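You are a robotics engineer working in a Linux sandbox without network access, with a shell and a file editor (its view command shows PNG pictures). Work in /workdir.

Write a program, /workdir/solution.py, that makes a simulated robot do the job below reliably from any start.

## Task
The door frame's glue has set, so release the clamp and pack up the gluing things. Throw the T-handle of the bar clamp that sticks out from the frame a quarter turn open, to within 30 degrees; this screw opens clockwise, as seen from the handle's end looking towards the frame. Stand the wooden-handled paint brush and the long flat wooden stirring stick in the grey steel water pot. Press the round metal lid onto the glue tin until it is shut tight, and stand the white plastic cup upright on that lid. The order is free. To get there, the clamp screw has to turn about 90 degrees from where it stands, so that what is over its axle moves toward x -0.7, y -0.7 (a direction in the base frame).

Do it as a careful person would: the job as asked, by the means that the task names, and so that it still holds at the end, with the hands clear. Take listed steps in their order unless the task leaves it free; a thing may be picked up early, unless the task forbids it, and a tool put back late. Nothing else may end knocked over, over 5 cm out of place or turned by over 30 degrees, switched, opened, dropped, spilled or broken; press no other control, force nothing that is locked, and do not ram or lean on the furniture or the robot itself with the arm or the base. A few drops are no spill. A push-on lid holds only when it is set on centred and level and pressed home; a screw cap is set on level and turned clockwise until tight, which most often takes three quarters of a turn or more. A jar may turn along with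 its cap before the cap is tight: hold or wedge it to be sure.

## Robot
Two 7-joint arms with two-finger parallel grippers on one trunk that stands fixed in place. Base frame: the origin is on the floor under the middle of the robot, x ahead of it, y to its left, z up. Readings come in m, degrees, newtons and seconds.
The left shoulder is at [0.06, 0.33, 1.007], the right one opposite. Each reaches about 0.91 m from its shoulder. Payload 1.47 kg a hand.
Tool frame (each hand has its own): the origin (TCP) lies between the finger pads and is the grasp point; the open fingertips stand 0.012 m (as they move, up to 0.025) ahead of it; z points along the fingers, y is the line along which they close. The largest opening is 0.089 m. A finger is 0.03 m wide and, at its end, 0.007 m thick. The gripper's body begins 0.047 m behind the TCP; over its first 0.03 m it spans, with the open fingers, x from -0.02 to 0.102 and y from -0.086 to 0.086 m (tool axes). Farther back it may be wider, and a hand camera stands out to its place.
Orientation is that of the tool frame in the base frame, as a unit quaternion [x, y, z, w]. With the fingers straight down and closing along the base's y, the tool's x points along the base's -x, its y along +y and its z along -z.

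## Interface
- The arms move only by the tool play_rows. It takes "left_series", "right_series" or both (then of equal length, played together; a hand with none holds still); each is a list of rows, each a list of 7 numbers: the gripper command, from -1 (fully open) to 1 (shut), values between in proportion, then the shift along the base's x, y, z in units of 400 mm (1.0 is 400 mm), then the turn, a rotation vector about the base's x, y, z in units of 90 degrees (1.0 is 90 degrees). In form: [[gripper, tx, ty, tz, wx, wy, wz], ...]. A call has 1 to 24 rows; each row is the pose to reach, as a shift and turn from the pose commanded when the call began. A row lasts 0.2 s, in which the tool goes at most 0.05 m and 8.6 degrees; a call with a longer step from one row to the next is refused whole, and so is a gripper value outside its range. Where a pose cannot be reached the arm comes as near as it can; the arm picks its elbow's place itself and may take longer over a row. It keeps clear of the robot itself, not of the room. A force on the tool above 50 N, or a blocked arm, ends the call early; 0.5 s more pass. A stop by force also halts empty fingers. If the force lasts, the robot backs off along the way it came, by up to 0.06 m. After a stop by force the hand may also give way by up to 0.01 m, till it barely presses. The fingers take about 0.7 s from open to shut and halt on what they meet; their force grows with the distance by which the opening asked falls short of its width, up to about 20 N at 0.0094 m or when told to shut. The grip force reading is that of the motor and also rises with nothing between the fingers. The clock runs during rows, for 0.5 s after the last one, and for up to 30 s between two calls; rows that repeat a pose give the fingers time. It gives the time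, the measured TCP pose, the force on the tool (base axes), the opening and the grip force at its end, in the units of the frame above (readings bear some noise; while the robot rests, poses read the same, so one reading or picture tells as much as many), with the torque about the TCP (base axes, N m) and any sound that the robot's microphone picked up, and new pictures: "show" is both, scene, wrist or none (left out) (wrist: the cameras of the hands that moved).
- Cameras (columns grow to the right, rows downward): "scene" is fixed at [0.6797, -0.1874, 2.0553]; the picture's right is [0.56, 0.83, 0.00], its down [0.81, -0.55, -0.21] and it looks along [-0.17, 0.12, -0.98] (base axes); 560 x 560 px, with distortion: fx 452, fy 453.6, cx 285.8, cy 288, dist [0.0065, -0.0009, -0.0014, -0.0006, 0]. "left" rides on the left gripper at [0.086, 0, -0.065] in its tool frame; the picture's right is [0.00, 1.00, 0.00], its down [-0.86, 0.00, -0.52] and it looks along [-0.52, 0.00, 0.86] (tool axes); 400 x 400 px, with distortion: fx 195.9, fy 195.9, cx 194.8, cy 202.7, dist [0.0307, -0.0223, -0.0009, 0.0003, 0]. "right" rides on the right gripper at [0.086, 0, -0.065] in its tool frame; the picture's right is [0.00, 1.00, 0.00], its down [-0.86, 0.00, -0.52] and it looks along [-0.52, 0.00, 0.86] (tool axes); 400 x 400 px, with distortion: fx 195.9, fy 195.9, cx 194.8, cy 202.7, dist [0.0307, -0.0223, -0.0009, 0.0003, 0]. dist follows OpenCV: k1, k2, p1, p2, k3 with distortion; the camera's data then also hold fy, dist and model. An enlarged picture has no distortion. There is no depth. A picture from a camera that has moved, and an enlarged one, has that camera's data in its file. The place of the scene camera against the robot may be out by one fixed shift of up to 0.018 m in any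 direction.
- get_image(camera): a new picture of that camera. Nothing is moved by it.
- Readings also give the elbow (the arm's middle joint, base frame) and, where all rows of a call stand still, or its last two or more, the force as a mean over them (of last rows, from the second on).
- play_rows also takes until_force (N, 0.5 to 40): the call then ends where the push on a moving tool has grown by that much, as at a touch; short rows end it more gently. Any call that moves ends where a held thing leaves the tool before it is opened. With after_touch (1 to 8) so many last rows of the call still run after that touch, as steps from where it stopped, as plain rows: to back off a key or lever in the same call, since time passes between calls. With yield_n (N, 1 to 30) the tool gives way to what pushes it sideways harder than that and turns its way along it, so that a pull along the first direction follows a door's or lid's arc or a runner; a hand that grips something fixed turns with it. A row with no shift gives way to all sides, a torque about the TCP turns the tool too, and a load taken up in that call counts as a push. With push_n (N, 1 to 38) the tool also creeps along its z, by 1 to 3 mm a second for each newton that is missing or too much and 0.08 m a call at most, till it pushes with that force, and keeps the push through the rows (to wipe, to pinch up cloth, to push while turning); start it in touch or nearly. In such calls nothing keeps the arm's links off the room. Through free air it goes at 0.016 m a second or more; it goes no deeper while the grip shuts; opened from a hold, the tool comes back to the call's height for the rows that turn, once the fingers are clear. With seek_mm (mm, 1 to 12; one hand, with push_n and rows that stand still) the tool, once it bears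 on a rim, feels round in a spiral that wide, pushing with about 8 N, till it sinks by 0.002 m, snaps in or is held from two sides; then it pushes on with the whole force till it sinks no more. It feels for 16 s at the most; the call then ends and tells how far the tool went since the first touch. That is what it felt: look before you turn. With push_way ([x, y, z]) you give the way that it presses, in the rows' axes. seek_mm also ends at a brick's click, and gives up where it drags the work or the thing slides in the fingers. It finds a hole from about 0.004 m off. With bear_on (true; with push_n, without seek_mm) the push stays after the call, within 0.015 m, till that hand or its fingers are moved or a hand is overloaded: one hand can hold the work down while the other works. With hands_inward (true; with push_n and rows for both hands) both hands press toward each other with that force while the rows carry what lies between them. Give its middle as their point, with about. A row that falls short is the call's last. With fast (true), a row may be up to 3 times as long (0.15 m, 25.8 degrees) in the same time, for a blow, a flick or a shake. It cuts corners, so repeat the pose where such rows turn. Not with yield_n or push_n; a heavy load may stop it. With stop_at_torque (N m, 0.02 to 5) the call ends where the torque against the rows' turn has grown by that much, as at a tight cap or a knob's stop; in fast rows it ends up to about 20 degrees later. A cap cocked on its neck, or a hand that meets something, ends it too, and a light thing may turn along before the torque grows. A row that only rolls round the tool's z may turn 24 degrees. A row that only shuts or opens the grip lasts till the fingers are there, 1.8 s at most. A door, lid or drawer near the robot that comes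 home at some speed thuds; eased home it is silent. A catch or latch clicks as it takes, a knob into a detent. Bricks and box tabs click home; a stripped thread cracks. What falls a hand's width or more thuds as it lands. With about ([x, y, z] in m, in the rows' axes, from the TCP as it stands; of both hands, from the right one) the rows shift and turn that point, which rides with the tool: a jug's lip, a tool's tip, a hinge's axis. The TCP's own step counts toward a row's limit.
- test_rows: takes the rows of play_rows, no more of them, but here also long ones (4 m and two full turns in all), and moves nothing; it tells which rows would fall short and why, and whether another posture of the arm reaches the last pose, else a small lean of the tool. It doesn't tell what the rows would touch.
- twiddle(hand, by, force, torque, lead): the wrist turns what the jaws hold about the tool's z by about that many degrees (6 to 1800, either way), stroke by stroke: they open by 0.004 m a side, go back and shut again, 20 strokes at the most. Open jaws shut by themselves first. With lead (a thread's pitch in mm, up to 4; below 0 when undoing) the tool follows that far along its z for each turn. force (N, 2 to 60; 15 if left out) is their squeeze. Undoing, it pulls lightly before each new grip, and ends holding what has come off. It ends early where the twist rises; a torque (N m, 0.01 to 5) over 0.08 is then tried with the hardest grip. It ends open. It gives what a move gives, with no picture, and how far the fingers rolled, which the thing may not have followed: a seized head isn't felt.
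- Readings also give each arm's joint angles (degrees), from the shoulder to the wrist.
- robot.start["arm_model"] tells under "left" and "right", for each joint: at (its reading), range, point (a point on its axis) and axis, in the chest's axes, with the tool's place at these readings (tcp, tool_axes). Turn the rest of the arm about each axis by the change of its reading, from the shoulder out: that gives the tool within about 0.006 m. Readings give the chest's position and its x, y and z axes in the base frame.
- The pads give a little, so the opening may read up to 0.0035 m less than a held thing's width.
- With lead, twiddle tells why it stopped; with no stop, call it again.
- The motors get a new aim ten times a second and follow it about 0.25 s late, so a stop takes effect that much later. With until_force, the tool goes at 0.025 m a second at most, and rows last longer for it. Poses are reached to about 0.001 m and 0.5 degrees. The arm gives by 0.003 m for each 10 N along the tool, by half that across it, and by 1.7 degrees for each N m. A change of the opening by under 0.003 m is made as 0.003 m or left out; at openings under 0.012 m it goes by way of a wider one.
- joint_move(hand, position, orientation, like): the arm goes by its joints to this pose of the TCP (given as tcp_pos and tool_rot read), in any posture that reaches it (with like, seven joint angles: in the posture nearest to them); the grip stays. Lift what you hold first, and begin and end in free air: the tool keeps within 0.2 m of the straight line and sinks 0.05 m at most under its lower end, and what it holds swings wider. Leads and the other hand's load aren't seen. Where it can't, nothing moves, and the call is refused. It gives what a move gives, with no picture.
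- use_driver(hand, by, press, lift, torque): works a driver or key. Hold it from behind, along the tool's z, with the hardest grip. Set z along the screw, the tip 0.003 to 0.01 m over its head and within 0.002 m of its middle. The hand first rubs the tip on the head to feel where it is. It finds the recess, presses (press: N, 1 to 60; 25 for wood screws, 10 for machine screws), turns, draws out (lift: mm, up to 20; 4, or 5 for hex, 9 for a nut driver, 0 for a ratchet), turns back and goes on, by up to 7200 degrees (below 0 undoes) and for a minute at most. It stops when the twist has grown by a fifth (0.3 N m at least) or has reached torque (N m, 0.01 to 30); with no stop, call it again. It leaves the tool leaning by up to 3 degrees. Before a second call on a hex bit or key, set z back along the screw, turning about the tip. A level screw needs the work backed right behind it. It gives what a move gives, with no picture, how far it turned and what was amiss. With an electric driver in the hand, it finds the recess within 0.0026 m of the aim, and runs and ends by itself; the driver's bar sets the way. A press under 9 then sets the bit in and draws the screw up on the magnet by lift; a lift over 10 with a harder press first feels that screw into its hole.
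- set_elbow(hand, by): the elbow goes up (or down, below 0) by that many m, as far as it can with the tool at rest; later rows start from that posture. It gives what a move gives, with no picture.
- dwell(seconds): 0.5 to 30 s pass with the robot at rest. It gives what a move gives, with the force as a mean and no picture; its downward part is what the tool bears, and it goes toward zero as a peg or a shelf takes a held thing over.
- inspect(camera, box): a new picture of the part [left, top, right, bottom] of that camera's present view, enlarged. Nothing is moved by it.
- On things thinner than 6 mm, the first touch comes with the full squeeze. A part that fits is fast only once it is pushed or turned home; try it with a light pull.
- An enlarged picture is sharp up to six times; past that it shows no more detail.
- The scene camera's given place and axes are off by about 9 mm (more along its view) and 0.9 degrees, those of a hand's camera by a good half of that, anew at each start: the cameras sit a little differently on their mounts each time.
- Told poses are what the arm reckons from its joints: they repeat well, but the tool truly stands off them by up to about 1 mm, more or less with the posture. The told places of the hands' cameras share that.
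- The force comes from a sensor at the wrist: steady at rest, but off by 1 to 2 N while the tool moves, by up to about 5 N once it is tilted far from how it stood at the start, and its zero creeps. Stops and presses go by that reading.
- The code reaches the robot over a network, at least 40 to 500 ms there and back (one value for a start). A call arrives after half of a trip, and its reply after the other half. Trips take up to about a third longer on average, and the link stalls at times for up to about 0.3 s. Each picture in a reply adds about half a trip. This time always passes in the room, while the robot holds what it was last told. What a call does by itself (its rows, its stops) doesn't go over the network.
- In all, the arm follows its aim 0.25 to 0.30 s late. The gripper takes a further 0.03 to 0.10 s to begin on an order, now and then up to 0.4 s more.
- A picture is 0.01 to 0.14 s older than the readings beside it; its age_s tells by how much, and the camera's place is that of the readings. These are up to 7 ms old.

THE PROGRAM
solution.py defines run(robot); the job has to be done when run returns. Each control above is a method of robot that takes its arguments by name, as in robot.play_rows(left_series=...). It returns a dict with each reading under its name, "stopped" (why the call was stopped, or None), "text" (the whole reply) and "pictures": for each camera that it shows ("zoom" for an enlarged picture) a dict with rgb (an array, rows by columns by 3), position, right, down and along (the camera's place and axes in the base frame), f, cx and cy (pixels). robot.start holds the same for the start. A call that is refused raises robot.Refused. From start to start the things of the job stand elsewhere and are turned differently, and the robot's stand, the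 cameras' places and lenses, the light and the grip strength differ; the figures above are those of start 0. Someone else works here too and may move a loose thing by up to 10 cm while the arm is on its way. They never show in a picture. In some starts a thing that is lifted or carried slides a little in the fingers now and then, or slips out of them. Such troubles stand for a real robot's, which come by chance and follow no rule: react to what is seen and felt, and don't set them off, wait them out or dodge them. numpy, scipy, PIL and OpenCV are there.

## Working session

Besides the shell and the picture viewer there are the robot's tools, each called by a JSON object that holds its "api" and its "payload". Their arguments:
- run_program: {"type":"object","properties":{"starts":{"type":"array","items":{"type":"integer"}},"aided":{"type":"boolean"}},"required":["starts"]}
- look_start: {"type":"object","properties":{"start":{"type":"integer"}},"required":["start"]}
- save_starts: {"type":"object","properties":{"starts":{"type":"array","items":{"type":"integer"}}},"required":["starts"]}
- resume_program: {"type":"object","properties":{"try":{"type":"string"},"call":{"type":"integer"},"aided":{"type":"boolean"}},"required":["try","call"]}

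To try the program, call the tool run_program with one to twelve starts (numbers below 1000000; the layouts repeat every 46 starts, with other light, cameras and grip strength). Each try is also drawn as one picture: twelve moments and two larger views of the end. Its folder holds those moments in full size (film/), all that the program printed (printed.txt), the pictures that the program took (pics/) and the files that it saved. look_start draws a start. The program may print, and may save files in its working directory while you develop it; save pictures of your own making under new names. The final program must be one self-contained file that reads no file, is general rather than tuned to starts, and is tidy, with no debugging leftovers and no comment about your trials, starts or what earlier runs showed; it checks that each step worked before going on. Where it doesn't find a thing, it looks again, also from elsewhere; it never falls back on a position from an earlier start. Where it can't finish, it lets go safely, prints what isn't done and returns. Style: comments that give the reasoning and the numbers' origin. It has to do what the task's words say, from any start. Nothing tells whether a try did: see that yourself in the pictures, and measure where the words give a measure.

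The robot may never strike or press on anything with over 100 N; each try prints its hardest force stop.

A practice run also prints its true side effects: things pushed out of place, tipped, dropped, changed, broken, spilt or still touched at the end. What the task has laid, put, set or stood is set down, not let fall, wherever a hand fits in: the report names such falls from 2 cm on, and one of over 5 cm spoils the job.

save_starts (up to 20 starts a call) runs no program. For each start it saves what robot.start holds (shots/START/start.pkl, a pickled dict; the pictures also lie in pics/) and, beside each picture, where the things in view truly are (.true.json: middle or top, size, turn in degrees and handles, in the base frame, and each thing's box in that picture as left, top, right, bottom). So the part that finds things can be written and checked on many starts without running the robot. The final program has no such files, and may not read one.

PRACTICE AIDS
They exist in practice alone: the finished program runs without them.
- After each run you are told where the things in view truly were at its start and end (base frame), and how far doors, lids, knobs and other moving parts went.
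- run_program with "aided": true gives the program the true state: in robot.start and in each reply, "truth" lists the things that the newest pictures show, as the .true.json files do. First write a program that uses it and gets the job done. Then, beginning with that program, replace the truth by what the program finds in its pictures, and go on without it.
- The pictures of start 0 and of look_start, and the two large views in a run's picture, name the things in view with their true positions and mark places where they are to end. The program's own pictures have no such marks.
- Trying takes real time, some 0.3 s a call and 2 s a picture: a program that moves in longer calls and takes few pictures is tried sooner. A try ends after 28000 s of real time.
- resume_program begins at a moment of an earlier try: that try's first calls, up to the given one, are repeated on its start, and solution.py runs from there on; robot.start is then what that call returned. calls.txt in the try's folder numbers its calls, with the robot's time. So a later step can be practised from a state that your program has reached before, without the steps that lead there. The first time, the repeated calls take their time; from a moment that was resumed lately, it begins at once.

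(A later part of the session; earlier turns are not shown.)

{"api": "run_program", "payload": {"starts": [1037,1038,1039,1040,1041,1042,1043,1044,1045,1046,1047,1048], "aided": false}}

```text
start 1037: the program ran to its end; ended at 339 s after 282 calls; force stops 0; side effects: none; picture: runs/044_start1037/film.png
truly, at the start (base frame, m): clamp screw middle [0.577, -0.172, 0.824], turned to -0.0 degrees (shut -5400.0, open 1980.0); paint brush middle [0.059, -0.739, 0.808], turned 57.0 degrees; brush water pot middle [0.067, -0.54, 0.847], turned -13.0 degrees; glue tin middle [0.257, -0.633, 0.869], turned 8.0 degrees; stirring stick middle [0.263, -0.915, 0.804], turned 65.0 degrees; glue cup middle [0.412, -0.854, 0.838], turned 1.0 degrees; tin lid middle [0.41, -0.58, 0.847], turned 0.0 degrees; clamp jaw middle [0.576, -0.433, 0.784], slid to -0.0 (shut -0.06, open 0.022)
truly, at the end (base frame, m): clamp screw middle [0.577, -0.173, 0.824], turned to 89.3 degrees (shut -5400.0, open 1980.0); paint brush middle [0.067, -0.519, 0.908], turned -90.0 degrees; brush water pot middle [0.067, -0.54, 0.847], turned -13.0 degrees; glue tin middle [0.257, -0.633, 0.869], turned 8.0 degrees; stirring stick middle [0.03, -0.524, 0.943], turned 137.0 degrees; glue cup middle [0.255, -0.634, 0.98], turned 1.0 degrees; tin lid middle [0.257, -0.633, 0.938], turned -20.0 degrees; tape measure middle [-0.03, -0.58, 0.833], turned 40.0 degrees; red pencil middle [-0.083, -0.787, 0.803], turned 70.0 degrees; cotton rag middle [-0.248, -0.638, 0.801], its own corners [[-0.347, -0.773, 0.801], [-0.113, -0.729, 0.801], [-0.153, -0.511, 0.801], [-0.386, -0.555, 0.801]], 100% lying open
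truly, parts that move: clamp screw turns from -5400 (shut) to 1980 (open) degrees: -0 at the start, -0 to 89.3 on the way, 89.3 at the end; clamp jaw slides from -60 (shut) to 22 (open) mm: -0 at the start, -0 to 1 on the way, 1 at the end

start 1038: the program ran to its end; ended at 424 s after 273 calls; force stops 0; side effects: none; picture: runs/044_start1038/film.png
truly, at the start (base frame, m): clamp screw middle [0.495, 0.322, 0.824], turned to -0.0 degrees (shut -5400.0, open 1980.0); paint brush middle [0.539, -0.533, 0.808], turned -34.0 degrees; brush water pot middle [0.397, -0.285, 0.847], turned -60.0 degrees; glue tin middle [0.545, -0.158, 0.869], turned -125.0 degrees; stirring stick middle [0.827, -0.455, 0.804], turned -177.0 degrees; glue cup middle [0.769, -0.241, 0.838], turned -106.0 degrees; tin lid middle [0.665, -0.085, 0.847], turned 45.0 degrees; tape measure middle [0.354, -0.396, 0.833], turned 85.0 degrees; clamp jaw middle [0.678, 0.137, 0.784], slid to -0.0 (shut -0.06, open 0.022); red pencil middle [0.463, -0.58, 0.803], turned 115.0 degrees
truly, at the end (base frame, m): clamp screw middle [0.496, 0.321, 0.824], turned to 88.2 degrees (shut -5400.0, open 1980.0); paint brush middle [0.398, -0.306, 0.908], turned 94.0 degrees; brush water pot middle [0.396, -0.285, 0.847], turned -60.0 degrees; glue tin middle [0.545, -0.158, 0.869], turned -125.0 degrees; stirring stick middle [0.435, -0.298, 0.943], turned -39.0 degrees; glue cup middle [0.546, -0.158, 0.98], turned -106.0 degrees; tin lid middle [0.545, -0.158, 0.938], turned 47.0 degrees
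truly, parts that move: clamp screw turns from -5400 (shut) to 1980 (open) degrees: -0 at the start, -0 to 88.2 on the way, 88.2 at the end; clamp jaw slides from -60 (shut) to 22 (open) mm: -0 at the start, -0 to 1 on the way, 1 at the end

start 1039: the program ran to its end; ended at 340 s after 271 calls; force stops 0; side effects: none; picture: runs/044_start1039/film.png
truly, at the start (base frame, m): clamp screw middle [0.53, 0.286, 0.824], turned to -0.0 degrees (shut -5400.0, open 1980.0); paint brush middle [0.663, -0.453, 0.808], turned 151.0 degrees; brush water pot middle [0.489, -0.343, 0.847], turned 28.0 degrees; glue tin middle [0.573, -0.248, 0.869], turned 45.0 degrees; stirring stick middle [0.823, -0.388, 0.804], turned -42.0 degrees; glue cup middle [0.831, -0.238, 0.838], turned -1.0 degrees; tin lid middle [0.7, -0.12, 0.847], turned 45.0 degrees; tape measure middle [0.389, -0.431, 0.833], turned 85.0 degrees
truly, at the end (base frame, m): clamp screw middle [0.531, 0.286, 0.824], turned to 90.8 degrees (shut -5400.0, open 1980.0); paint brush middle [0.484, -0.325, 0.913], turned -76.0 degrees; brush water pot middle [0.489, -0.343, 0.847], turned 28.0 degrees; glue tin middle [0.573, -0.247, 0.869], turned 45.0 degrees; stirring stick middle [0.489, -0.332, 0.953], turned -85.0 degrees; glue cup middle [0.574, -0.245, 0.98], turned -1.0 degrees; tin lid middle [0.573, -0.247, 0.938], turned 43.0 degrees
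truly, parts that move: clamp screw turns from -5400 (shut) to 1980 (open) degrees: -0 at the start, -0 to 90.8 on the way, 90.8 at the end; clamp jaw slides from -60 (shut) to 22 (open) mm: -0 at the start, -0 to 1 on the way, 1 at the end

start 1040: the program ran to its end; ended at 326 s after 282 calls; force stops 0; side effects: none; picture: runs/044_start1040/film.png
truly, at the start (base frame, m): clamp screw middle [0.495, 0.322, 0.824], turned to -0.0 degrees (shut -5400.0, open 1980.0); paint brush middle [0.548, -0.421, 0.808], turned 63.0 degrees; brush water pot middle [0.46, -0.311, 0.847], turned -114.0 degrees; glue tin middle [0.575, -0.192, 0.869], turned -60.0 degrees; stirring stick middle [0.831, -0.483, 0.804], turned -99.0 degrees; glue cup middle [0.815, -0.19, 0.838], turned 65.0 degrees; tin lid middle [0.665, -0.085, 0.847], turned 45.0 degrees; tape measure middle [0.354, -0.396, 0.833], turned 85.0 degrees
truly, at the end (base frame, m): clamp screw middle [0.496, 0.321, 0.824], turned to 91.0 degrees (shut -5400.0, open 1980.0); paint brush middle [0.461, -0.291, 0.909], turned -95.0 degrees; brush water pot middle [0.459, -0.311, 0.847], turned -114.0 degrees; glue tin middle [0.575, -0.192, 0.869], turned -60.0 degrees; stirring stick middle [0.468, -0.293, 0.948], turned -107.0 degrees; glue cup middle [0.575, -0.191, 0.98], turned 69.0 degrees; tin lid middle [0.575, -0.192, 0.938], turned 44.0 degrees
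truly, parts that move: clamp screw turns from -5400 (shut) to 1980 (open) degrees: -0 at the start, -0 to 91 on the way, 91 at the end; clamp jaw slides from -60 (shut) to 22 (open) mm: -0 at the start, -0 to 1 on the way, 1 at the end

start 1041: the program ran to its end; ended at 391 s after 268 calls; force stops 0; side effects: none; picture: runs/044_start1041/film.png
truly, at the start (base frame, m): clamp screw middle [0.495, 0.322, 0.824], turned to -0.0 degrees (shut -5400.0, open 1980.0); paint brush middle [0.654, -0.48, 0.808], turned -160.0 degrees; brush water pot middle [0.544, -0.412, 0.847], turned 53.0 degrees; glue tin middle [0.546, -0.17, 0.869], turned 153.0 degrees; stirring stick middle [0.757, -0.304, 0.804], turned 135.0 degrees; glue cup middle [0.897, -0.301, 0.838], turned 159.0 degrees; tin lid middle [0.665, -0.085, 0.847], turned 45.0 degrees; tape measure middle [0.354, -0.396, 0.833], turned 85.0 degrees
truly, at the end (base frame, m): clamp screw middle [0.496, 0.321, 0.824], turned to 87.9 degrees (shut -5400.0, open 1980.0); paint brush middle [0.548, -0.391, 0.908], turned -100.0 degrees; brush water pot middle [0.544, -0.412, 0.847], turned 54.0 degrees; glue tin middle [0.546, -0.17, 0.869], turned 153.0 degrees; stirring stick middle [0.511, -0.389, 0.943], turned 126.0 degrees; glue cup middle [0.547, -0.168, 0.98], turned 160.0 degrees; tin lid middle [0.546, -0.17, 0.938], turned 41.0 degrees
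truly, parts that move: clamp screw turns from -5400 (shut) to 1980 (open) degrees: -0 at the start, -0 to 87.9 on the way, 87.9 at the end; clamp jaw slides from -60 (shut) to 22 (open) mm: -0 at the start, -0 to 1 on the way, 1 at the end

start 1042: the program ran to its end; ended at 365 s after 306 calls; force stops 0; side effects: none; picture: runs/044_start1042/film.png
truly, at the start (base frame, m): clamp screw middle [0.46, 0.286, 0.824], turned to -0.0 degrees (shut -5400.0, open 1980.0); paint brush middle [0.482, -0.362, 0.808], turned 43.0 degrees; brush water pot middle [0.528, -0.5, 0.847], turned -38.0 degrees; glue tin middle [0.482, -0.175, 0.869], turned 33.0 degrees; stirring stick middle [0.777, -0.449, 0.804], turned 157.0 degrees; glue cup middle [0.735, -0.191, 0.838], turned -159.0 degrees; tin lid middle [0.629, -0.12, 0.847], turned 45.0 degrees; tape measure middle [0.318, -0.431, 0.833], turned 85.0 degrees; clamp jaw middle [0.643, 0.101, 0.784], slid to -0.0 (shut -0.06, open 0.022)
truly, at the end (base frame, m): clamp screw middle [0.46, 0.286, 0.824], turned to 90.1 degrees (shut -5400.0, open 1980.0); paint brush middle [0.539, -0.521, 0.908], turned 117.0 degrees; brush water pot middle [0.53, -0.502, 0.847], turned -38.0 degrees; glue tin middle [0.482, -0.175, 0.869], turned 33.0 degrees; stirring stick middle [0.571, -0.501, 0.944], turned -18.0 degrees; glue cup middle [0.484, -0.175, 0.98], turned -160.0 degrees; tin lid middle [0.482, -0.175, 0.938], turned 42.0 degrees; cotton rag middle [0.204, -0.627, 0.801], its own corners [[0.231, -0.792, 0.801], [0.364, -0.595, 0.801], [0.182, -0.469, 0.801], [0.049, -0.666, 0.801]], 100% lying open
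truly, parts that move: clamp screw turns from -5400 (shut) to 1980 (open) degrees: -0 at the start, -0 to 90.1 on the way, 90.1 at the end; clamp jaw slides from -60 (shut) to 22 (open) mm: -0 at the start, -0 to 1 on the way, 1 at the end
brush: right arm: stopped in row 4 (right hand): the held thing left the tool; the commanded pose is now the measured one

start 1043: the program ran to its end; ended at 392 s after 323 calls; force stops 0; side effects: none; picture: runs/044_start1043/film.png
truly, at the start (base frame, m): clamp screw middle [0.495, 0.322, 0.824], turned to -0.0 degrees (shut -5400.0, open 1980.0); paint brush middle [0.641, -0.311, 0.808], turned 76.0 degrees; brush water pot middle [0.452, -0.366, 0.847], turned 130.0 degrees; glue tin middle [0.543, -0.164, 0.869], turned 125.0 degrees; stirring stick middle [0.821, -0.483, 0.804], turned 94.0 degrees; glue cup middle [0.843, -0.212, 0.838], turned -140.0 degrees; tin lid middle [0.665, -0.085, 0.847], turned 45.0 degrees; tape measure middle [0.354, -0.396, 0.833], turned 85.0 degrees
truly, at the end (base frame, m): clamp screw middle [0.496, 0.321, 0.824], turned to 90.4 degrees (shut -5400.0, open 1980.0); paint brush middle [0.458, -0.387, 0.908], turned 104.0 degrees; brush water pot middle [0.453, -0.367, 0.847], turned 130.0 degrees; glue tin middle [0.543, -0.164, 0.869], turned 125.0 degrees; stirring stick middle [0.492, -0.373, 0.943], turned -29.0 degrees; glue cup middle [0.543, -0.163, 0.98], turned -139.0 degrees; tin lid middle [0.543, -0.164, 0.938], turned 45.0 degrees
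truly, parts that move: clamp screw turns from -5400 (shut) to 1980 (open) degrees: -0 at the start, -0 to 90.4 on the way, 90.4 at the end; clamp jaw slides from -60 (shut) to 22 (open) mm: -0 at the start, -0 to 1 on the way, 1 at the end
stick: right arm: stopped in row 5 (right hand): the held thing left the tool; the commanded pose is now the measured one

start 1044: the program ran to its end; ended at 524 s after 322 calls; force stops 0; side effects: none; picture: runs/044_start1044/film.png
truly, at the start (base frame, m): clamp screw middle [0.495, 0.322, 0.824], turned to -0.0 degrees (shut -5400.0, open 1980.0); paint brush middle [0.503, -0.173, 0.808], turned -2.0 degrees; brush water pot middle [0.514, -0.418, 0.847], turned -96.0 degrees; glue tin middle [0.65, -0.284, 0.869], turned -121.0 degrees; stirring stick middle [0.813, -0.444, 0.804], turned -69.0 degrees; glue cup middle [0.812, -0.193, 0.838], turned 78.0 degrees; tin lid middle [0.665, -0.085, 0.847], turned 45.0 degrees; tape measure middle [0.354, -0.396, 0.833], turned 85.0 degrees
truly, at the end (base frame, m): clamp screw middle [0.496, 0.321, 0.824], turned to 87.6 degrees (shut -5400.0, open 1980.0); paint brush middle [0.532, -0.406, 0.908], turned -146.0 degrees; brush water pot middle [0.514, -0.418, 0.847], turned -95.0 degrees; glue tin middle [0.65, -0.284, 0.869], turned -121.0 degrees; stirring stick middle [0.53, -0.403, 0.947], turned -141.0 degrees; glue cup middle [0.65, -0.284, 0.98], turned 77.0 degrees; tin lid middle [0.65, -0.284, 0.938], turned 47.0 degrees
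truly, parts that move: clamp screw turns from -5400 (shut) to 1980 (open) degrees: -0 at the start, -0 to 87.6 on the way, 87.6 at the end; clamp jaw slides from -60 (shut) to 22 (open) mm: -0 at the start, -0 to 1 on the way, 1 at the end
handle: the clamp's handle cannot be made out

start 1045: the program ran to its end; ended at 345 s after 278 calls; force stops 0; side effects: none; picture: runs/044_start1045/film.png
truly, at the start (base frame, m): clamp screw middle [0.495, 0.322, 0.824], turned to -0.0 degrees (shut -5400.0, open 1980.0); paint brush middle [0.658, -0.401, 0.808], turned -73.0 degrees; brush water pot middle [0.498, -0.46, 0.847], turned 178.0 degrees; glue tin middle [0.478, -0.173, 0.869], turned 146.0 degrees; stirring stick middle [0.735, -0.287, 0.804], turned 125.0 degrees; glue cup middle [0.87, -0.284, 0.838], turned -42.0 degrees; tin lid middle [0.665, -0.085, 0.847], turned 45.0 degrees; tape measure middle [0.354, -0.396, 0.833], turned 85.0 degrees
truly, at the end (base frame, m): clamp screw middle [0.496, 0.321, 0.824], turned to 90.2 degrees (shut -5400.0, open 1980.0); paint brush middle [0.511, -0.478, 0.908], turned 125.0 degrees; brush water pot middle [0.499, -0.461, 0.847], turned 178.0 degrees; glue tin middle [0.478, -0.173, 0.869], turned 146.0 degrees; stirring stick middle [0.516, -0.472, 0.948], turned -46.0 degrees; glue cup middle [0.48, -0.171, 0.98], turned -40.0 degrees; tin lid middle [0.478, -0.173, 0.938], turned 45.0 degrees
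truly, parts that move: clamp screw turns from -5400 (shut) to 1980 (open) degrees: -0 at the start, -0 to 90.2 on the way, 90.2 at the end; clamp jaw slides from -60 (shut) to 22 (open) mm: -0 at the start, -0 to 1 on the way, 1 at the end

start 1046: the program ran to its end; ended at 577 s after 410 calls; force stops 0; side effects: none; picture: runs/044_start1046/film.png
truly, at the start (base frame, m): clamp screw middle [0.577, -0.172, 0.824], turned to -0.0 degrees (shut -5400.0, open 1980.0); paint brush middle [0.15, -0.71, 0.808], turned 90.0 degrees; brush water pot middle [0.067, -0.778, 0.847], turned 80.0 degrees; glue tin middle [0.279, -0.587, 0.869], turned 5.0 degrees; stirring stick middle [0.278, -0.929, 0.804], turned 34.0 degrees; glue cup middle [0.437, -0.722, 0.838], turned 38.0 degrees; tin lid middle [0.41, -0.58, 0.847], turned 0.0 degrees; clamp jaw middle [0.576, -0.433, 0.784], slid to -0.0 (shut -0.06, open 0.022)
truly, at the end (base frame, m): clamp screw middle [0.577, -0.173, 0.824], turned to 87.2 degrees (shut -5400.0, open 1980.0); paint brush middle [0.046, -0.779, 0.908], turned 3.0 degrees; brush water pot middle [0.067, -0.778, 0.847], turned 80.0 degrees; glue tin middle [0.279, -0.587, 0.869], turned 5.0 degrees; stirring stick middle [0.049, -0.742, 0.943], turned 136.0 degrees; glue cup middle [0.279, -0.585, 0.98], turned 35.0 degrees; tin lid middle [0.279, -0.587, 0.938], turned -25.0 degrees; tape measure middle [-0.03, -0.58, 0.833], turned 40.0 degrees; red pencil middle [-0.083, -0.787, 0.803], turned 70.0 degrees; cotton rag middle [-0.248, -0.638, 0.801], its own corners [[-0.347, -0.773, 0.801], [-0.113, -0.729, 0.801], [-0.153, -0.511, 0.801], [-0.386, -0.555, 0.801]], 100% lying open
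truly, parts that move: clamp screw turns from -5400 (shut) to 1980 (open) degrees: -0 at the start, -0 to 87.2 on the way, 87.2 at the end; clamp jaw slides from -60 (shut) to 22 (open) mm: -0 at the start, -0 to 1 on the way, 1 at the end
stick: right arm: stopped in row 6 (right hand): the held thing left the tool; the commanded pose is now the measured one
stick: right arm: stopped in row 4 (right hand): the held thing left the tool; the commanded pose is now the measured one
stick: right arm: stopped in row 5 (right hand): the held thing left the tool; the commanded pose is now the measured one
stick: the stick stood on its edge and had to be turned over
stick: right arm: stopped in row 5 (right hand): the held thing left the tool; the commanded pose is now the measured one

start 1047: the program ran to its end; ended at 485 s after 288 calls; force stops 0; side effects: none; picture: runs/044_start1047/film.png
truly, at the start (base frame, m): clamp screw middle [0.46, 0.286, 0.824], turned to -0.0 degrees (shut -5400.0, open 1980.0); paint brush middle [0.597, -0.43, 0.808], turned 84.0 degrees; brush water pot middle [0.367, -0.31, 0.847], turned -106.0 degrees; glue tin middle [0.504, -0.213, 0.869], turned 50.0 degrees; stirring stick middle [0.721, -0.34, 0.804], turned 135.0 degrees; glue cup middle [0.821, -0.305, 0.838], turned 135.0 degrees; tin lid middle [0.629, -0.12, 0.847], turned 45.0 degrees; tape measure middle [0.318, -0.431, 0.833], turned 85.0 degrees; red pencil middle [0.427, -0.615, 0.803], turned 115.0 degrees
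truly, at the end (base frame, m): clamp screw middle [0.46, 0.286, 0.824], turned to 89.4 degrees (shut -5400.0, open 1980.0); paint brush middle [0.354, -0.292, 0.908], turned -55.0 degrees; brush water pot middle [0.366, -0.31, 0.847], turned -106.0 degrees; glue tin middle [0.505, -0.212, 0.869], turned 50.0 degrees; stirring stick middle [0.327, -0.318, 0.943], turned 172.0 degrees; glue cup middle [0.505, -0.213, 0.98], turned 135.0 degrees; tin lid middle [0.505, -0.212, 0.938], turned 43.0 degrees; cotton rag middle [0.204, -0.627, 0.801], its own corners [[0.231, -0.792, 0.801], [0.364, -0.595, 0.801], [0.182, -0.469, 0.801], [0.049, -0.666, 0.801]], 100% lying open
truly, parts that move: clamp screw turns from -5400 (shut) to 1980 (open) degrees: -0 at the start, -0 to 89.4 on the way, 89.4 at the end; clamp jaw slides from -60 (shut) to 22 (open) mm: -0 at the start, -0 to 1 on the way, 1 at the end

start 1048: the program ran to its end; ended at 362 s after 295 calls; force stops 0; side effects: none; picture: runs/044_start1048/film.png
truly, at the start (base frame, m): clamp screw middle [0.495, 0.322, 0.824], turned to -0.0 degrees (shut -5400.0, open 1980.0); paint brush middle [0.626, -0.296, 0.808], turned 25.0 degrees; brush water pot middle [0.513, -0.505, 0.847], turned -29.0 degrees; glue tin middle [0.486, -0.166, 0.869], turned -32.0 degrees; stirring stick middle [0.831, -0.366, 0.804], turned 92.0 degrees; glue cup middle [0.774, -0.154, 0.838], turned 63.0 degrees; tin lid middle [0.665, -0.085, 0.847], turned 45.0 degrees; tape measure middle [0.354, -0.396, 0.833], turned 85.0 degrees
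truly, at the end (base frame, m): clamp screw middle [0.496, 0.321, 0.824], turned to 90.7 degrees (shut -5400.0, open 1980.0); paint brush middle [0.525, -0.522, 0.908], turned 124.0 degrees; brush water pot middle [0.513, -0.505, 0.847], turned -30.0 degrees; glue tin middle [0.485, -0.166, 0.869], turned -32.0 degrees; stirring stick middle [0.553, -0.497, 0.943], turned -9.0 degrees; glue cup middle [0.488, -0.166, 0.98], turned 64.0 degrees; tin lid middle [0.485, -0.166, 0.938], turned 45.0 degrees
truly, parts that move: clamp screw turns from -5400 (shut) to 1980 (open) degrees: -0 at the start, -0 to 90.7 on the way, 90.7 at the end; clamp jaw slides from -60 (shut) to 22 (open) mm: -0 at the start, -0 to 1 on the way, 1 at the end
brush: the stick has been moved
```

```bash
cd /workdir; python3 dev/ends.py 044; cat dev/ends.py
```

```text
# montage of the last zoomed scene pictures (cup on tin, pot) of unaided tries: ends.py PREFIX
import sys,glob,json,cv2,numpy as np
tiles=[]
for d in sorted(glob.glob('/workdir/runs/%s_*'%sys.argv[1])):
    im=cv2.imread(sorted(glob.glob(d+'/film/*.png'))[-1])
    im=cv2.resize(im,(400,400),interpolation=cv2.INTER_AREA); cv2.putText(im,d.split('start')[1],(5,20),0,0.7,(0,0,255),2); tiles.append(im)
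while len(tiles)%4: tiles.append(0*tiles[0])
cv2.imwrite('/workdir/viz/a.png',np.vstack([np.hstack(tiles[i:i+4]) for i in range(0,len(tiles),4)]))
```

View /workdir/viz/a.png

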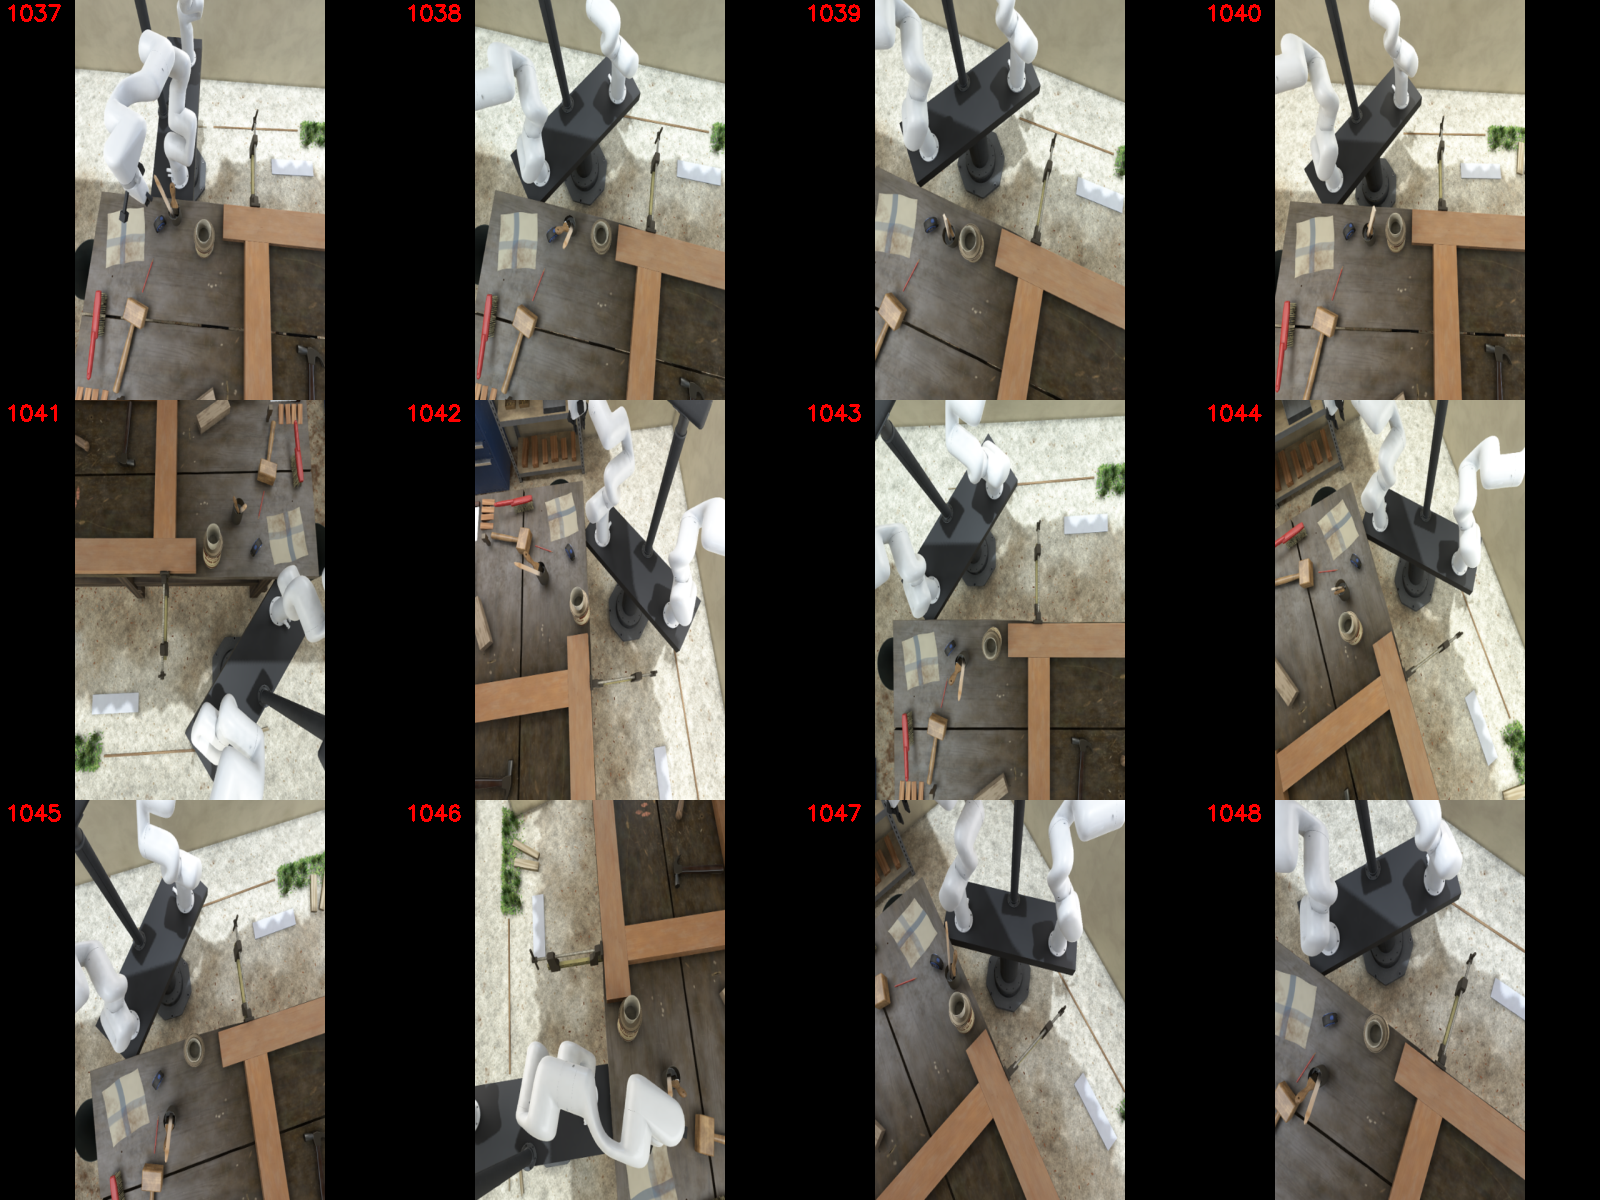

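{"api": "run_program", "payload": {"starts": [1049,1050,1051,1052,1053,1054,1055,1056,1057,1058,1059,1060], "aided": false}}

```text
start 1049: the program ran to its end; ended at 433 s after 307 calls; force stops 0; side effects: none; picture: runs/045_start1049/film.png
truly, at the start (base frame, m): clamp screw middle [0.495, 0.322, 0.824], turned to -0.0 degrees (shut -5400.0, open 1980.0); paint brush middle [0.676, -0.405, 0.808], turned -124.0 degrees; brush water pot middle [0.497, -0.468, 0.847], turned 116.0 degrees; glue tin middle [0.442, -0.303, 0.869], turned -158.0 degrees; stirring stick middle [0.786, -0.438, 0.804], turned -145.0 degrees; glue cup middle [0.843, -0.226, 0.838], turned -18.0 degrees; tin lid middle [0.665, -0.085, 0.847], turned 45.0 degrees; tape measure middle [0.354, -0.396, 0.833], turned 85.0 degrees
truly, at the end (base frame, m): clamp screw middle [0.496, 0.321, 0.824], turned to 88.9 degrees (shut -5400.0, open 1980.0); paint brush middle [0.486, -0.49, 0.908], turned 63.0 degrees; brush water pot middle [0.496, -0.471, 0.847], turned 114.0 degrees; glue tin middle [0.442, -0.303, 0.869], turned -158.0 degrees; stirring stick middle [0.521, -0.502, 0.943], turned -71.0 degrees; glue cup middle [0.443, -0.303, 0.98], turned -18.0 degrees; tin lid middle [0.442, -0.303, 0.938], turned 45.0 degrees
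truly, parts that move: clamp screw turns from -5400 (shut) to 1980 (open) degrees: -0 at the start, -0 to 88.9 on the way, 88.9 at the end; clamp jaw slides from -60 (shut) to 22 (open) mm: -0 at the start, -0 to 1 on the way, 1 at the end
stick: right arm: stopped in row 6 (right hand): the held thing left the tool; the commanded pose is now the measured one

start 1050: the program ran to its end; ended at 418 s after 261 calls; force stops 0; side effects: none; picture: runs/045_start1050/film.png
truly, at the start (base frame, m): clamp screw middle [0.495, 0.322, 0.824], turned to -0.0 degrees (shut -5400.0, open 1980.0); paint brush middle [0.614, -0.448, 0.808], turned -145.0 degrees; brush water pot middle [0.489, -0.402, 0.847], turned -156.0 degrees; glue tin middle [0.554, -0.184, 0.869], turned 40.0 degrees; stirring stick middle [0.848, -0.498, 0.804], turned 34.0 degrees; glue cup middle [0.696, -0.234, 0.838], turned 173.0 degrees; tin lid middle [0.665, -0.085, 0.847], turned 45.0 degrees; tape measure middle [0.354, -0.396, 0.833], turned 85.0 degrees
truly, at the end (base frame, m): clamp screw middle [0.496, 0.321, 0.824], turned to 89.8 degrees (shut -5400.0, open 1980.0); paint brush middle [0.492, -0.382, 0.909], turned -98.0 degrees; brush water pot middle [0.489, -0.402, 0.847], turned -156.0 degrees; glue tin middle [0.554, -0.184, 0.869], turned 40.0 degrees; stirring stick middle [0.498, -0.383, 0.948], turned -108.0 degrees; glue cup middle [0.554, -0.184, 0.98], turned 173.0 degrees; tin lid middle [0.554, -0.184, 0.938], turned 44.0 degrees
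truly, parts that move: clamp screw turns from -5400 (shut) to 1980 (open) degrees: -0 at the start, -0 to 89.8 on the way, 89.8 at the end; clamp jaw slides from -60 (shut) to 22 (open) mm: -0 at the start, -0 to 1 on the way, 1 at the end

start 1051: the program ran to its end; ended at 331 s after 261 calls; force stops 0; side effects: none; picture: runs/045_start1051/film.png
truly, at the start (base frame, m): clamp screw middle [0.46, 0.286, 0.824], turned to -0.0 degrees (shut -5400.0, open 1980.0); paint brush middle [0.539, -0.482, 0.808], turned 108.0 degrees; brush water pot middle [0.381, -0.311, 0.847], turned -82.0 degrees; glue tin middle [0.473, -0.223, 0.869], turned 130.0 degrees; stirring stick middle [0.693, -0.431, 0.804], turned 147.0 degrees; glue cup middle [0.811, -0.319, 0.838], turned -17.0 degrees; tin lid middle [0.629, -0.12, 0.847], turned 45.0 degrees; tape measure middle [0.318, -0.431, 0.833], turned 85.0 degrees
truly, at the end (base frame, m): clamp screw middle [0.46, 0.286, 0.824], turned to 89.6 degrees (shut -5400.0, open 1980.0); paint brush middle [0.369, -0.292, 0.908], turned -58.0 degrees; brush water pot middle [0.381, -0.31, 0.847], turned -83.0 degrees; glue tin middle [0.473, -0.223, 0.869], turned 130.0 degrees; stirring stick middle [0.341, -0.316, 0.943], turned 169.0 degrees; glue cup middle [0.474, -0.223, 0.98], turned -18.0 degrees; tin lid middle [0.473, -0.223, 0.938], turned 46.0 degrees; cotton rag middle [0.204, -0.627, 0.801], its own corners [[0.231, -0.792, 0.801], [0.364, -0.595, 0.801], [0.182, -0.469, 0.801], [0.049, -0.666, 0.801]], 100% lying open
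truly, parts that move: clamp screw turns from -5400 (shut) to 1980 (open) degrees: -0 at the start, -0 to 89.6 on the way, 89.6 at the end; clamp jaw slides from -60 (shut) to 22 (open) mm: -0 at the start, -0 to 1 on the way, 1 at the end

start 1052: the program ran to its end; ended at 379 s after 300 calls; force stops 0; side effects: none; picture: runs/045_start1052/film.png
truly, at the start (base frame, m): clamp screw middle [0.495, 0.322, 0.824], turned to -0.0 degrees (shut -5400.0, open 1980.0); paint brush middle [0.655, -0.456, 0.808], turned 169.0 degrees; brush water pot middle [0.411, -0.275, 0.847], turned -134.0 degrees; glue tin middle [0.523, -0.198, 0.869], turned 51.0 degrees; stirring stick middle [0.751, -0.321, 0.804], turned -47.0 degrees; glue cup middle [0.784, -0.183, 0.838], turned -24.0 degrees; tin lid middle [0.665, -0.085, 0.847], turned 45.0 degrees; tape measure middle [0.354, -0.396, 0.833], turned 85.0 degrees
truly, at the end (base frame, m): clamp screw middle [0.496, 0.321, 0.824], turned to 88.8 degrees (shut -5400.0, open 1980.0); paint brush middle [0.4, -0.257, 0.908], turned -58.0 degrees; brush water pot middle [0.411, -0.275, 0.847], turned -134.0 degrees; glue tin middle [0.523, -0.198, 0.869], turned 51.0 degrees; stirring stick middle [0.4, -0.257, 0.948], turned -57.0 degrees; glue cup middle [0.524, -0.199, 0.98], turned -24.0 degrees; tin lid middle [0.523, -0.198, 0.938], turned 47.0 degrees
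truly, parts that move: clamp screw turns from -5400 (shut) to 1980 (open) degrees: -0 at the start, -0 to 88.8 on the way, 88.8 at the end; clamp jaw slides from -60 (shut) to 22 (open) mm: -0 at the start, -0 to 1 on the way, 1 at the end

start 1053: the program ran to its end; ended at 441 s after 266 calls; force stops 0; side effects: none; picture: runs/045_start1053/film.png
truly, at the start (base frame, m): clamp screw middle [0.495, 0.322, 0.824], turned to -0.0 degrees (shut -5400.0, open 1980.0); paint brush middle [0.682, -0.464, 0.808], turned 69.0 degrees; brush water pot middle [0.467, -0.324, 0.847], turned -90.0 degrees; glue tin middle [0.572, -0.18, 0.869], turned -51.0 degrees; stirring stick middle [0.81, -0.343, 0.804], turned 135.0 degrees; glue cup middle [0.806, -0.195, 0.838], turned -48.0 degrees; tin lid middle [0.665, -0.085, 0.847], turned 45.0 degrees; tape measure middle [0.354, -0.396, 0.833], turned 85.0 degrees
truly, at the end (base frame, m): clamp screw middle [0.496, 0.321, 0.824], turned to 87.0 degrees (shut -5400.0, open 1980.0); paint brush middle [0.463, -0.304, 0.909], turned -80.0 degrees; brush water pot middle [0.466, -0.323, 0.847], turned -90.0 degrees; glue tin middle [0.572, -0.18, 0.869], turned -51.0 degrees; stirring stick middle [0.429, -0.314, 0.944], turned 144.0 degrees; glue cup middle [0.573, -0.182, 0.98], turned -49.0 degrees; tin lid middle [0.572, -0.18, 0.938], turned 48.0 degrees
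truly, parts that move: clamp screw turns from -5400 (shut) to 1980 (open) degrees: -0 at the start, -0 to 87 on the way, 87 at the end; clamp jaw slides from -60 (shut) to 22 (open) mm: -0 at the start, -0 to 1 on the way, 1 at the end

start 1054: the program ran to its end; ended at 389 s after 273 calls; force stops 0; side effects: none; picture: runs/045_start1054/film.png
truly, at the start (base frame, m): clamp screw middle [0.53, 0.286, 0.824], turned to -0.0 degrees (shut -5400.0, open 1980.0); paint brush middle [0.675, -0.404, 0.808], turned 129.0 degrees; brush water pot middle [0.597, -0.511, 0.847], turned 56.0 degrees; glue tin middle [0.517, -0.286, 0.869], turned -56.0 degrees; stirring stick middle [0.73, -0.318, 0.804], turned 135.0 degrees; glue cup middle [0.877, -0.274, 0.838], turned 71.0 degrees; tin lid middle [0.7, -0.12, 0.847], turned 45.0 degrees; tape measure middle [0.389, -0.431, 0.833], turned 85.0 degrees
truly, at the end (base frame, m): clamp screw middle [0.531, 0.286, 0.824], turned to 87.9 degrees (shut -5400.0, open 1980.0); paint brush middle [0.61, -0.492, 0.908], turned -123.0 degrees; brush water pot middle [0.599, -0.51, 0.847], turned 57.0 degrees; glue tin middle [0.517, -0.286, 0.869], turned -56.0 degrees; stirring stick middle [0.576, -0.477, 0.943], turned 104.0 degrees; glue cup middle [0.519, -0.288, 0.98], turned 71.0 degrees; tin lid middle [0.517, -0.286, 0.938], turned 47.0 degrees
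truly, parts that move: clamp screw turns from -5400 (shut) to 1980 (open) degrees: -0 at the start, -0 to 87.9 on the way, 87.9 at the end; clamp jaw slides from -60 (shut) to 22 (open) mm: -0 at the start, -0 to 1 on the way, 1 at the end

start 1055: the program ran to its end; ended at 458 s after 311 calls; force stops 0; side effects: none; picture: runs/045_start1055/film.png
truly, at the start (base frame, m): clamp screw middle [0.495, 0.322, 0.824], turned to -0.0 degrees (shut -5400.0, open 1980.0); paint brush middle [0.572, -0.465, 0.808], turned -51.0 degrees; brush water pot middle [0.486, -0.288, 0.847], turned -34.0 degrees; glue tin middle [0.566, -0.173, 0.869], turned -40.0 degrees; stirring stick middle [0.773, -0.367, 0.804], turned 161.0 degrees; glue cup middle [0.824, -0.226, 0.838], turned 32.0 degrees; tin lid middle [0.665, -0.085, 0.847], turned 45.0 degrees; tape measure middle [0.354, -0.396, 0.833], turned 85.0 degrees
truly, at the end (base frame, m): clamp screw middle [0.496, 0.321, 0.824], turned to 91.5 degrees (shut -5400.0, open 1980.0); paint brush middle [0.494, -0.266, 0.908], turned -110.0 degrees; brush water pot middle [0.486, -0.286, 0.847], turned -33.0 degrees; glue tin middle [0.566, -0.173, 0.869], turned -40.0 degrees; stirring stick middle [0.457, -0.259, 0.943], turned 116.0 degrees; glue cup middle [0.565, -0.174, 0.98], turned 26.0 degrees; tin lid middle [0.566, -0.173, 0.938], turned 44.0 degrees
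truly, parts that move: clamp screw turns from -5400 (shut) to 1980 (open) degrees: -0 at the start, -0 to 91.5 on the way, 91.5 at the end; clamp jaw slides from -60 (shut) to 22 (open) mm: -0 at the start, -0 to 1 on the way, 1 at the end
stick: right arm: stopped in row 6 (right hand): the held thing left the tool; the commanded pose is now the measured one
stick: right arm: stopped in row 5 (right hand): the held thing left the tool; the commanded pose is now the measured one

start 1056: the program ran to its end; ended at 346 s after 265 calls; force stops 0; side effects: none; picture: runs/045_start1056/film.png
truly, at the start (base frame, m): clamp screw middle [0.495, 0.322, 0.824], turned to -0.0 degrees (shut -5400.0, open 1980.0); paint brush middle [0.614, -0.383, 0.808], turned -158.0 degrees; brush water pot middle [0.431, -0.318, 0.847], turned 45.0 degrees; glue tin middle [0.476, -0.204, 0.869], turned 132.0 degrees; stirring stick middle [0.789, -0.48, 0.804], turned 43.0 degrees; glue cup middle [0.798, -0.184, 0.838], turned 33.0 degrees; tin lid middle [0.665, -0.085, 0.847], turned 45.0 degrees; tape measure middle [0.354, -0.396, 0.833], turned 85.0 degrees
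truly, at the end (base frame, m): clamp screw middle [0.496, 0.321, 0.824], turned to 90.7 degrees (shut -5400.0, open 1980.0); paint brush middle [0.42, -0.301, 0.908], turned -58.0 degrees; brush water pot middle [0.432, -0.319, 0.847], turned 45.0 degrees; glue tin middle [0.476, -0.204, 0.869], turned 132.0 degrees; stirring stick middle [0.454, -0.285, 0.942], turned -103.0 degrees; glue cup middle [0.476, -0.204, 0.98], turned 34.0 degrees; tin lid middle [0.476, -0.204, 0.938], turned 44.0 degrees
truly, parts that move: clamp screw turns from -5400 (shut) to 1980 (open) degrees: -0 at the start, -0 to 90.7 on the way, 90.7 at the end; clamp jaw slides from -60 (shut) to 22 (open) mm: -0 at the start, -0 to 1 on the way, 1 at the end

start 1057: the program ran to its end; ended at 482 s after 287 calls; force stops 0; side effects: none; picture: runs/045_start1057/film.png
truly, at the start (base frame, m): clamp screw middle [0.495, 0.322, 0.824], turned to -0.0 degrees (shut -5400.0, open 1980.0); paint brush middle [0.716, -0.281, 0.808], turned -145.0 degrees; brush water pot middle [0.522, -0.426, 0.847], turned 56.0 degrees; glue tin middle [0.447, -0.214, 0.869], turned -52.0 degrees; stirring stick middle [0.732, -0.517, 0.804], turned 39.0 degrees; glue cup middle [0.867, -0.297, 0.838], turned -44.0 degrees; tin lid middle [0.665, -0.085, 0.847], turned 45.0 degrees; tape measure middle [0.354, -0.396, 0.833], turned 85.0 degrees
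truly, at the end (base frame, m): clamp screw middle [0.496, 0.321, 0.824], turned to 89.6 degrees (shut -5400.0, open 1980.0); paint brush middle [0.526, -0.405, 0.908], turned -99.0 degrees; brush water pot middle [0.522, -0.426, 0.847], turned 56.0 degrees; glue tin middle [0.446, -0.214, 0.869], turned -52.0 degrees; stirring stick middle [0.532, -0.406, 0.948], turned -106.0 degrees; glue cup middle [0.446, -0.214, 0.98], turned -47.0 degrees; tin lid middle [0.446, -0.214, 0.938], turned 47.0 degrees
truly, parts that move: clamp screw turns from -5400 (shut) to 1980 (open) degrees: -0 at the start, -0 to 89.6 on the way, 89.6 at the end; clamp jaw slides from -60 (shut) to 22 (open) mm: -0 at the start, -0 to 1 on the way, 1 at the end
stick: right arm: stopped in row 5 (right hand): the held thing left the tool; the commanded pose is now the measured one

start 1058: the program ran to its end; ended at 354 s after 298 calls; force stops 0; side effects: none; picture: runs/045_start1058/film.png
truly, at the start (base frame, m): clamp screw middle [0.495, 0.322, 0.824], turned to -0.0 degrees (shut -5400.0, open 1980.0); paint brush middle [0.546, -0.461, 0.808], turned -53.0 degrees; brush water pot middle [0.38, -0.27, 0.847], turned -37.0 degrees; glue tin middle [0.551, -0.158, 0.869], turned 52.0 degrees; stirring stick middle [0.785, -0.437, 0.804], turned 176.0 degrees; glue cup middle [0.773, -0.154, 0.838], turned 52.0 degrees; tin lid middle [0.665, -0.085, 0.847], turned 45.0 degrees; tape measure middle [0.354, -0.396, 0.833], turned 85.0 degrees
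truly, at the end (base frame, m): clamp screw middle [0.496, 0.321, 0.824], turned to 87.8 degrees (shut -5400.0, open 1980.0); paint brush middle [0.381, -0.292, 0.908], turned 92.0 degrees; brush water pot middle [0.38, -0.27, 0.847], turned -37.0 degrees; glue tin middle [0.551, -0.158, 0.869], turned 52.0 degrees; stirring stick middle [0.418, -0.285, 0.943], turned -42.0 degrees; glue cup middle [0.553, -0.158, 0.98], turned 51.0 degrees; tin lid middle [0.551, -0.158, 0.938], turned 43.0 degrees
truly, parts that move: clamp screw turns from -5400 (shut) to 1980 (open) degrees: -0 at the start, -0 to 87.8 on the way, 87.8 at the end; clamp jaw slides from -60 (shut) to 22 (open) mm: -0 at the start, -0 to 1 on the way, 1 at the end

start 1059: the program ran to its end; ended at 415 s after 340 calls; force stops 0; side effects: none; picture: runs/045_start1059/film.png
truly, at the start (base frame, m): clamp screw middle [0.53, 0.286, 0.824], turned to -0.0 degrees (shut -5400.0, open 1980.0); paint brush middle [0.751, -0.521, 0.808], turned -58.0 degrees; brush water pot middle [0.492, -0.481, 0.847], turned 39.0 degrees; glue tin middle [0.573, -0.248, 0.869], turned 45.0 degrees; stirring stick middle [0.811, -0.353, 0.804], turned 135.0 degrees; glue cup middle [0.807, -0.195, 0.838], turned 103.0 degrees; tin lid middle [0.7, -0.12, 0.847], turned 45.0 degrees; tape measure middle [0.389, -0.431, 0.833], turned 85.0 degrees
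truly, at the end (base frame, m): clamp screw middle [0.531, 0.286, 0.824], turned to 88.5 degrees (shut -5400.0, open 1980.0); paint brush middle [0.496, -0.503, 0.909], turned 101.0 degrees; brush water pot middle [0.492, -0.484, 0.847], turned 41.0 degrees; glue tin middle [0.573, -0.248, 0.869], turned 45.0 degrees; stirring stick middle [0.529, -0.495, 0.944], turned -40.0 degrees; glue cup middle [0.575, -0.246, 0.98], turned 103.0 degrees; tin lid middle [0.573, -0.248, 0.938], turned 45.0 degrees
truly, parts that move: clamp screw turns from -5400 (shut) to 1980 (open) degrees: -0 at the start, -0 to 88.5 on the way, 88.5 at the end; clamp jaw slides from -60 (shut) to 22 (open) mm: -0 at the start, -0 to 1 on the way, 1 at the end

start 1060: the program ran to its end; ended at 354 s after 283 calls; force stops 0; side effects: none; picture: runs/045_start1060/film.png
truly, at the start (base frame, m): clamp screw middle [0.627, -0.172, 0.824], turned to -0.0 degrees (shut -5400.0, open 1980.0); paint brush middle [0.171, -0.775, 0.808], turned -26.0 degrees; brush water pot middle [0.12, -0.543, 0.847], turned -24.0 degrees; glue tin middle [0.284, -0.523, 0.869], turned -36.0 degrees; stirring stick middle [0.37, -0.8, 0.804], turned 90.0 degrees; glue cup middle [0.499, -0.873, 0.838], turned 10.0 degrees; tin lid middle [0.46, -0.58, 0.847], turned 0.0 degrees; clamp jaw middle [0.626, -0.433, 0.784], slid to -0.0 (shut -0.06, open 0.022)
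truly, at the end (base frame, m): clamp screw middle [0.627, -0.173, 0.824], turned to 86.3 degrees (shut -5400.0, open 1980.0); paint brush middle [0.115, -0.523, 0.908], turned -76.0 degrees; brush water pot middle [0.12, -0.543, 0.847], turned -24.0 degrees; glue tin middle [0.284, -0.523, 0.869], turned -36.0 degrees; stirring stick middle [0.08, -0.538, 0.943], turned 152.0 degrees; glue cup middle [0.284, -0.521, 0.98], turned 11.0 degrees; tin lid middle [0.284, -0.523, 0.938], turned -23.0 degrees; tape measure middle [0.02, -0.58, 0.833], turned 40.0 degrees; cotton rag middle [-0.198, -0.638, 0.801], its own corners [[-0.297, -0.773, 0.801], [-0.063, -0.729, 0.801], [-0.103, -0.511, 0.801], [-0.336, -0.555, 0.801]], 100% lying open; red pencil middle [-0.033, -0.787, 0.803], turned 70.0 degrees
truly, parts that move: clamp screw turns from -5400 (shut) to 1980 (open) degrees: -0 at the start, -0 to 86.3 on the way, 86.3 at the end; clamp jaw slides from -60 (shut) to 22 (open) mm: -0 at the start, -0 to 1 on the way, 1 at the end
brush: right arm: stopped in row 6 (right hand): the held thing left the tool; the commanded pose is now the measured one
```

```bash
cd /workdir; python3 dev/ends.py 045
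```

```text
(no output)
```

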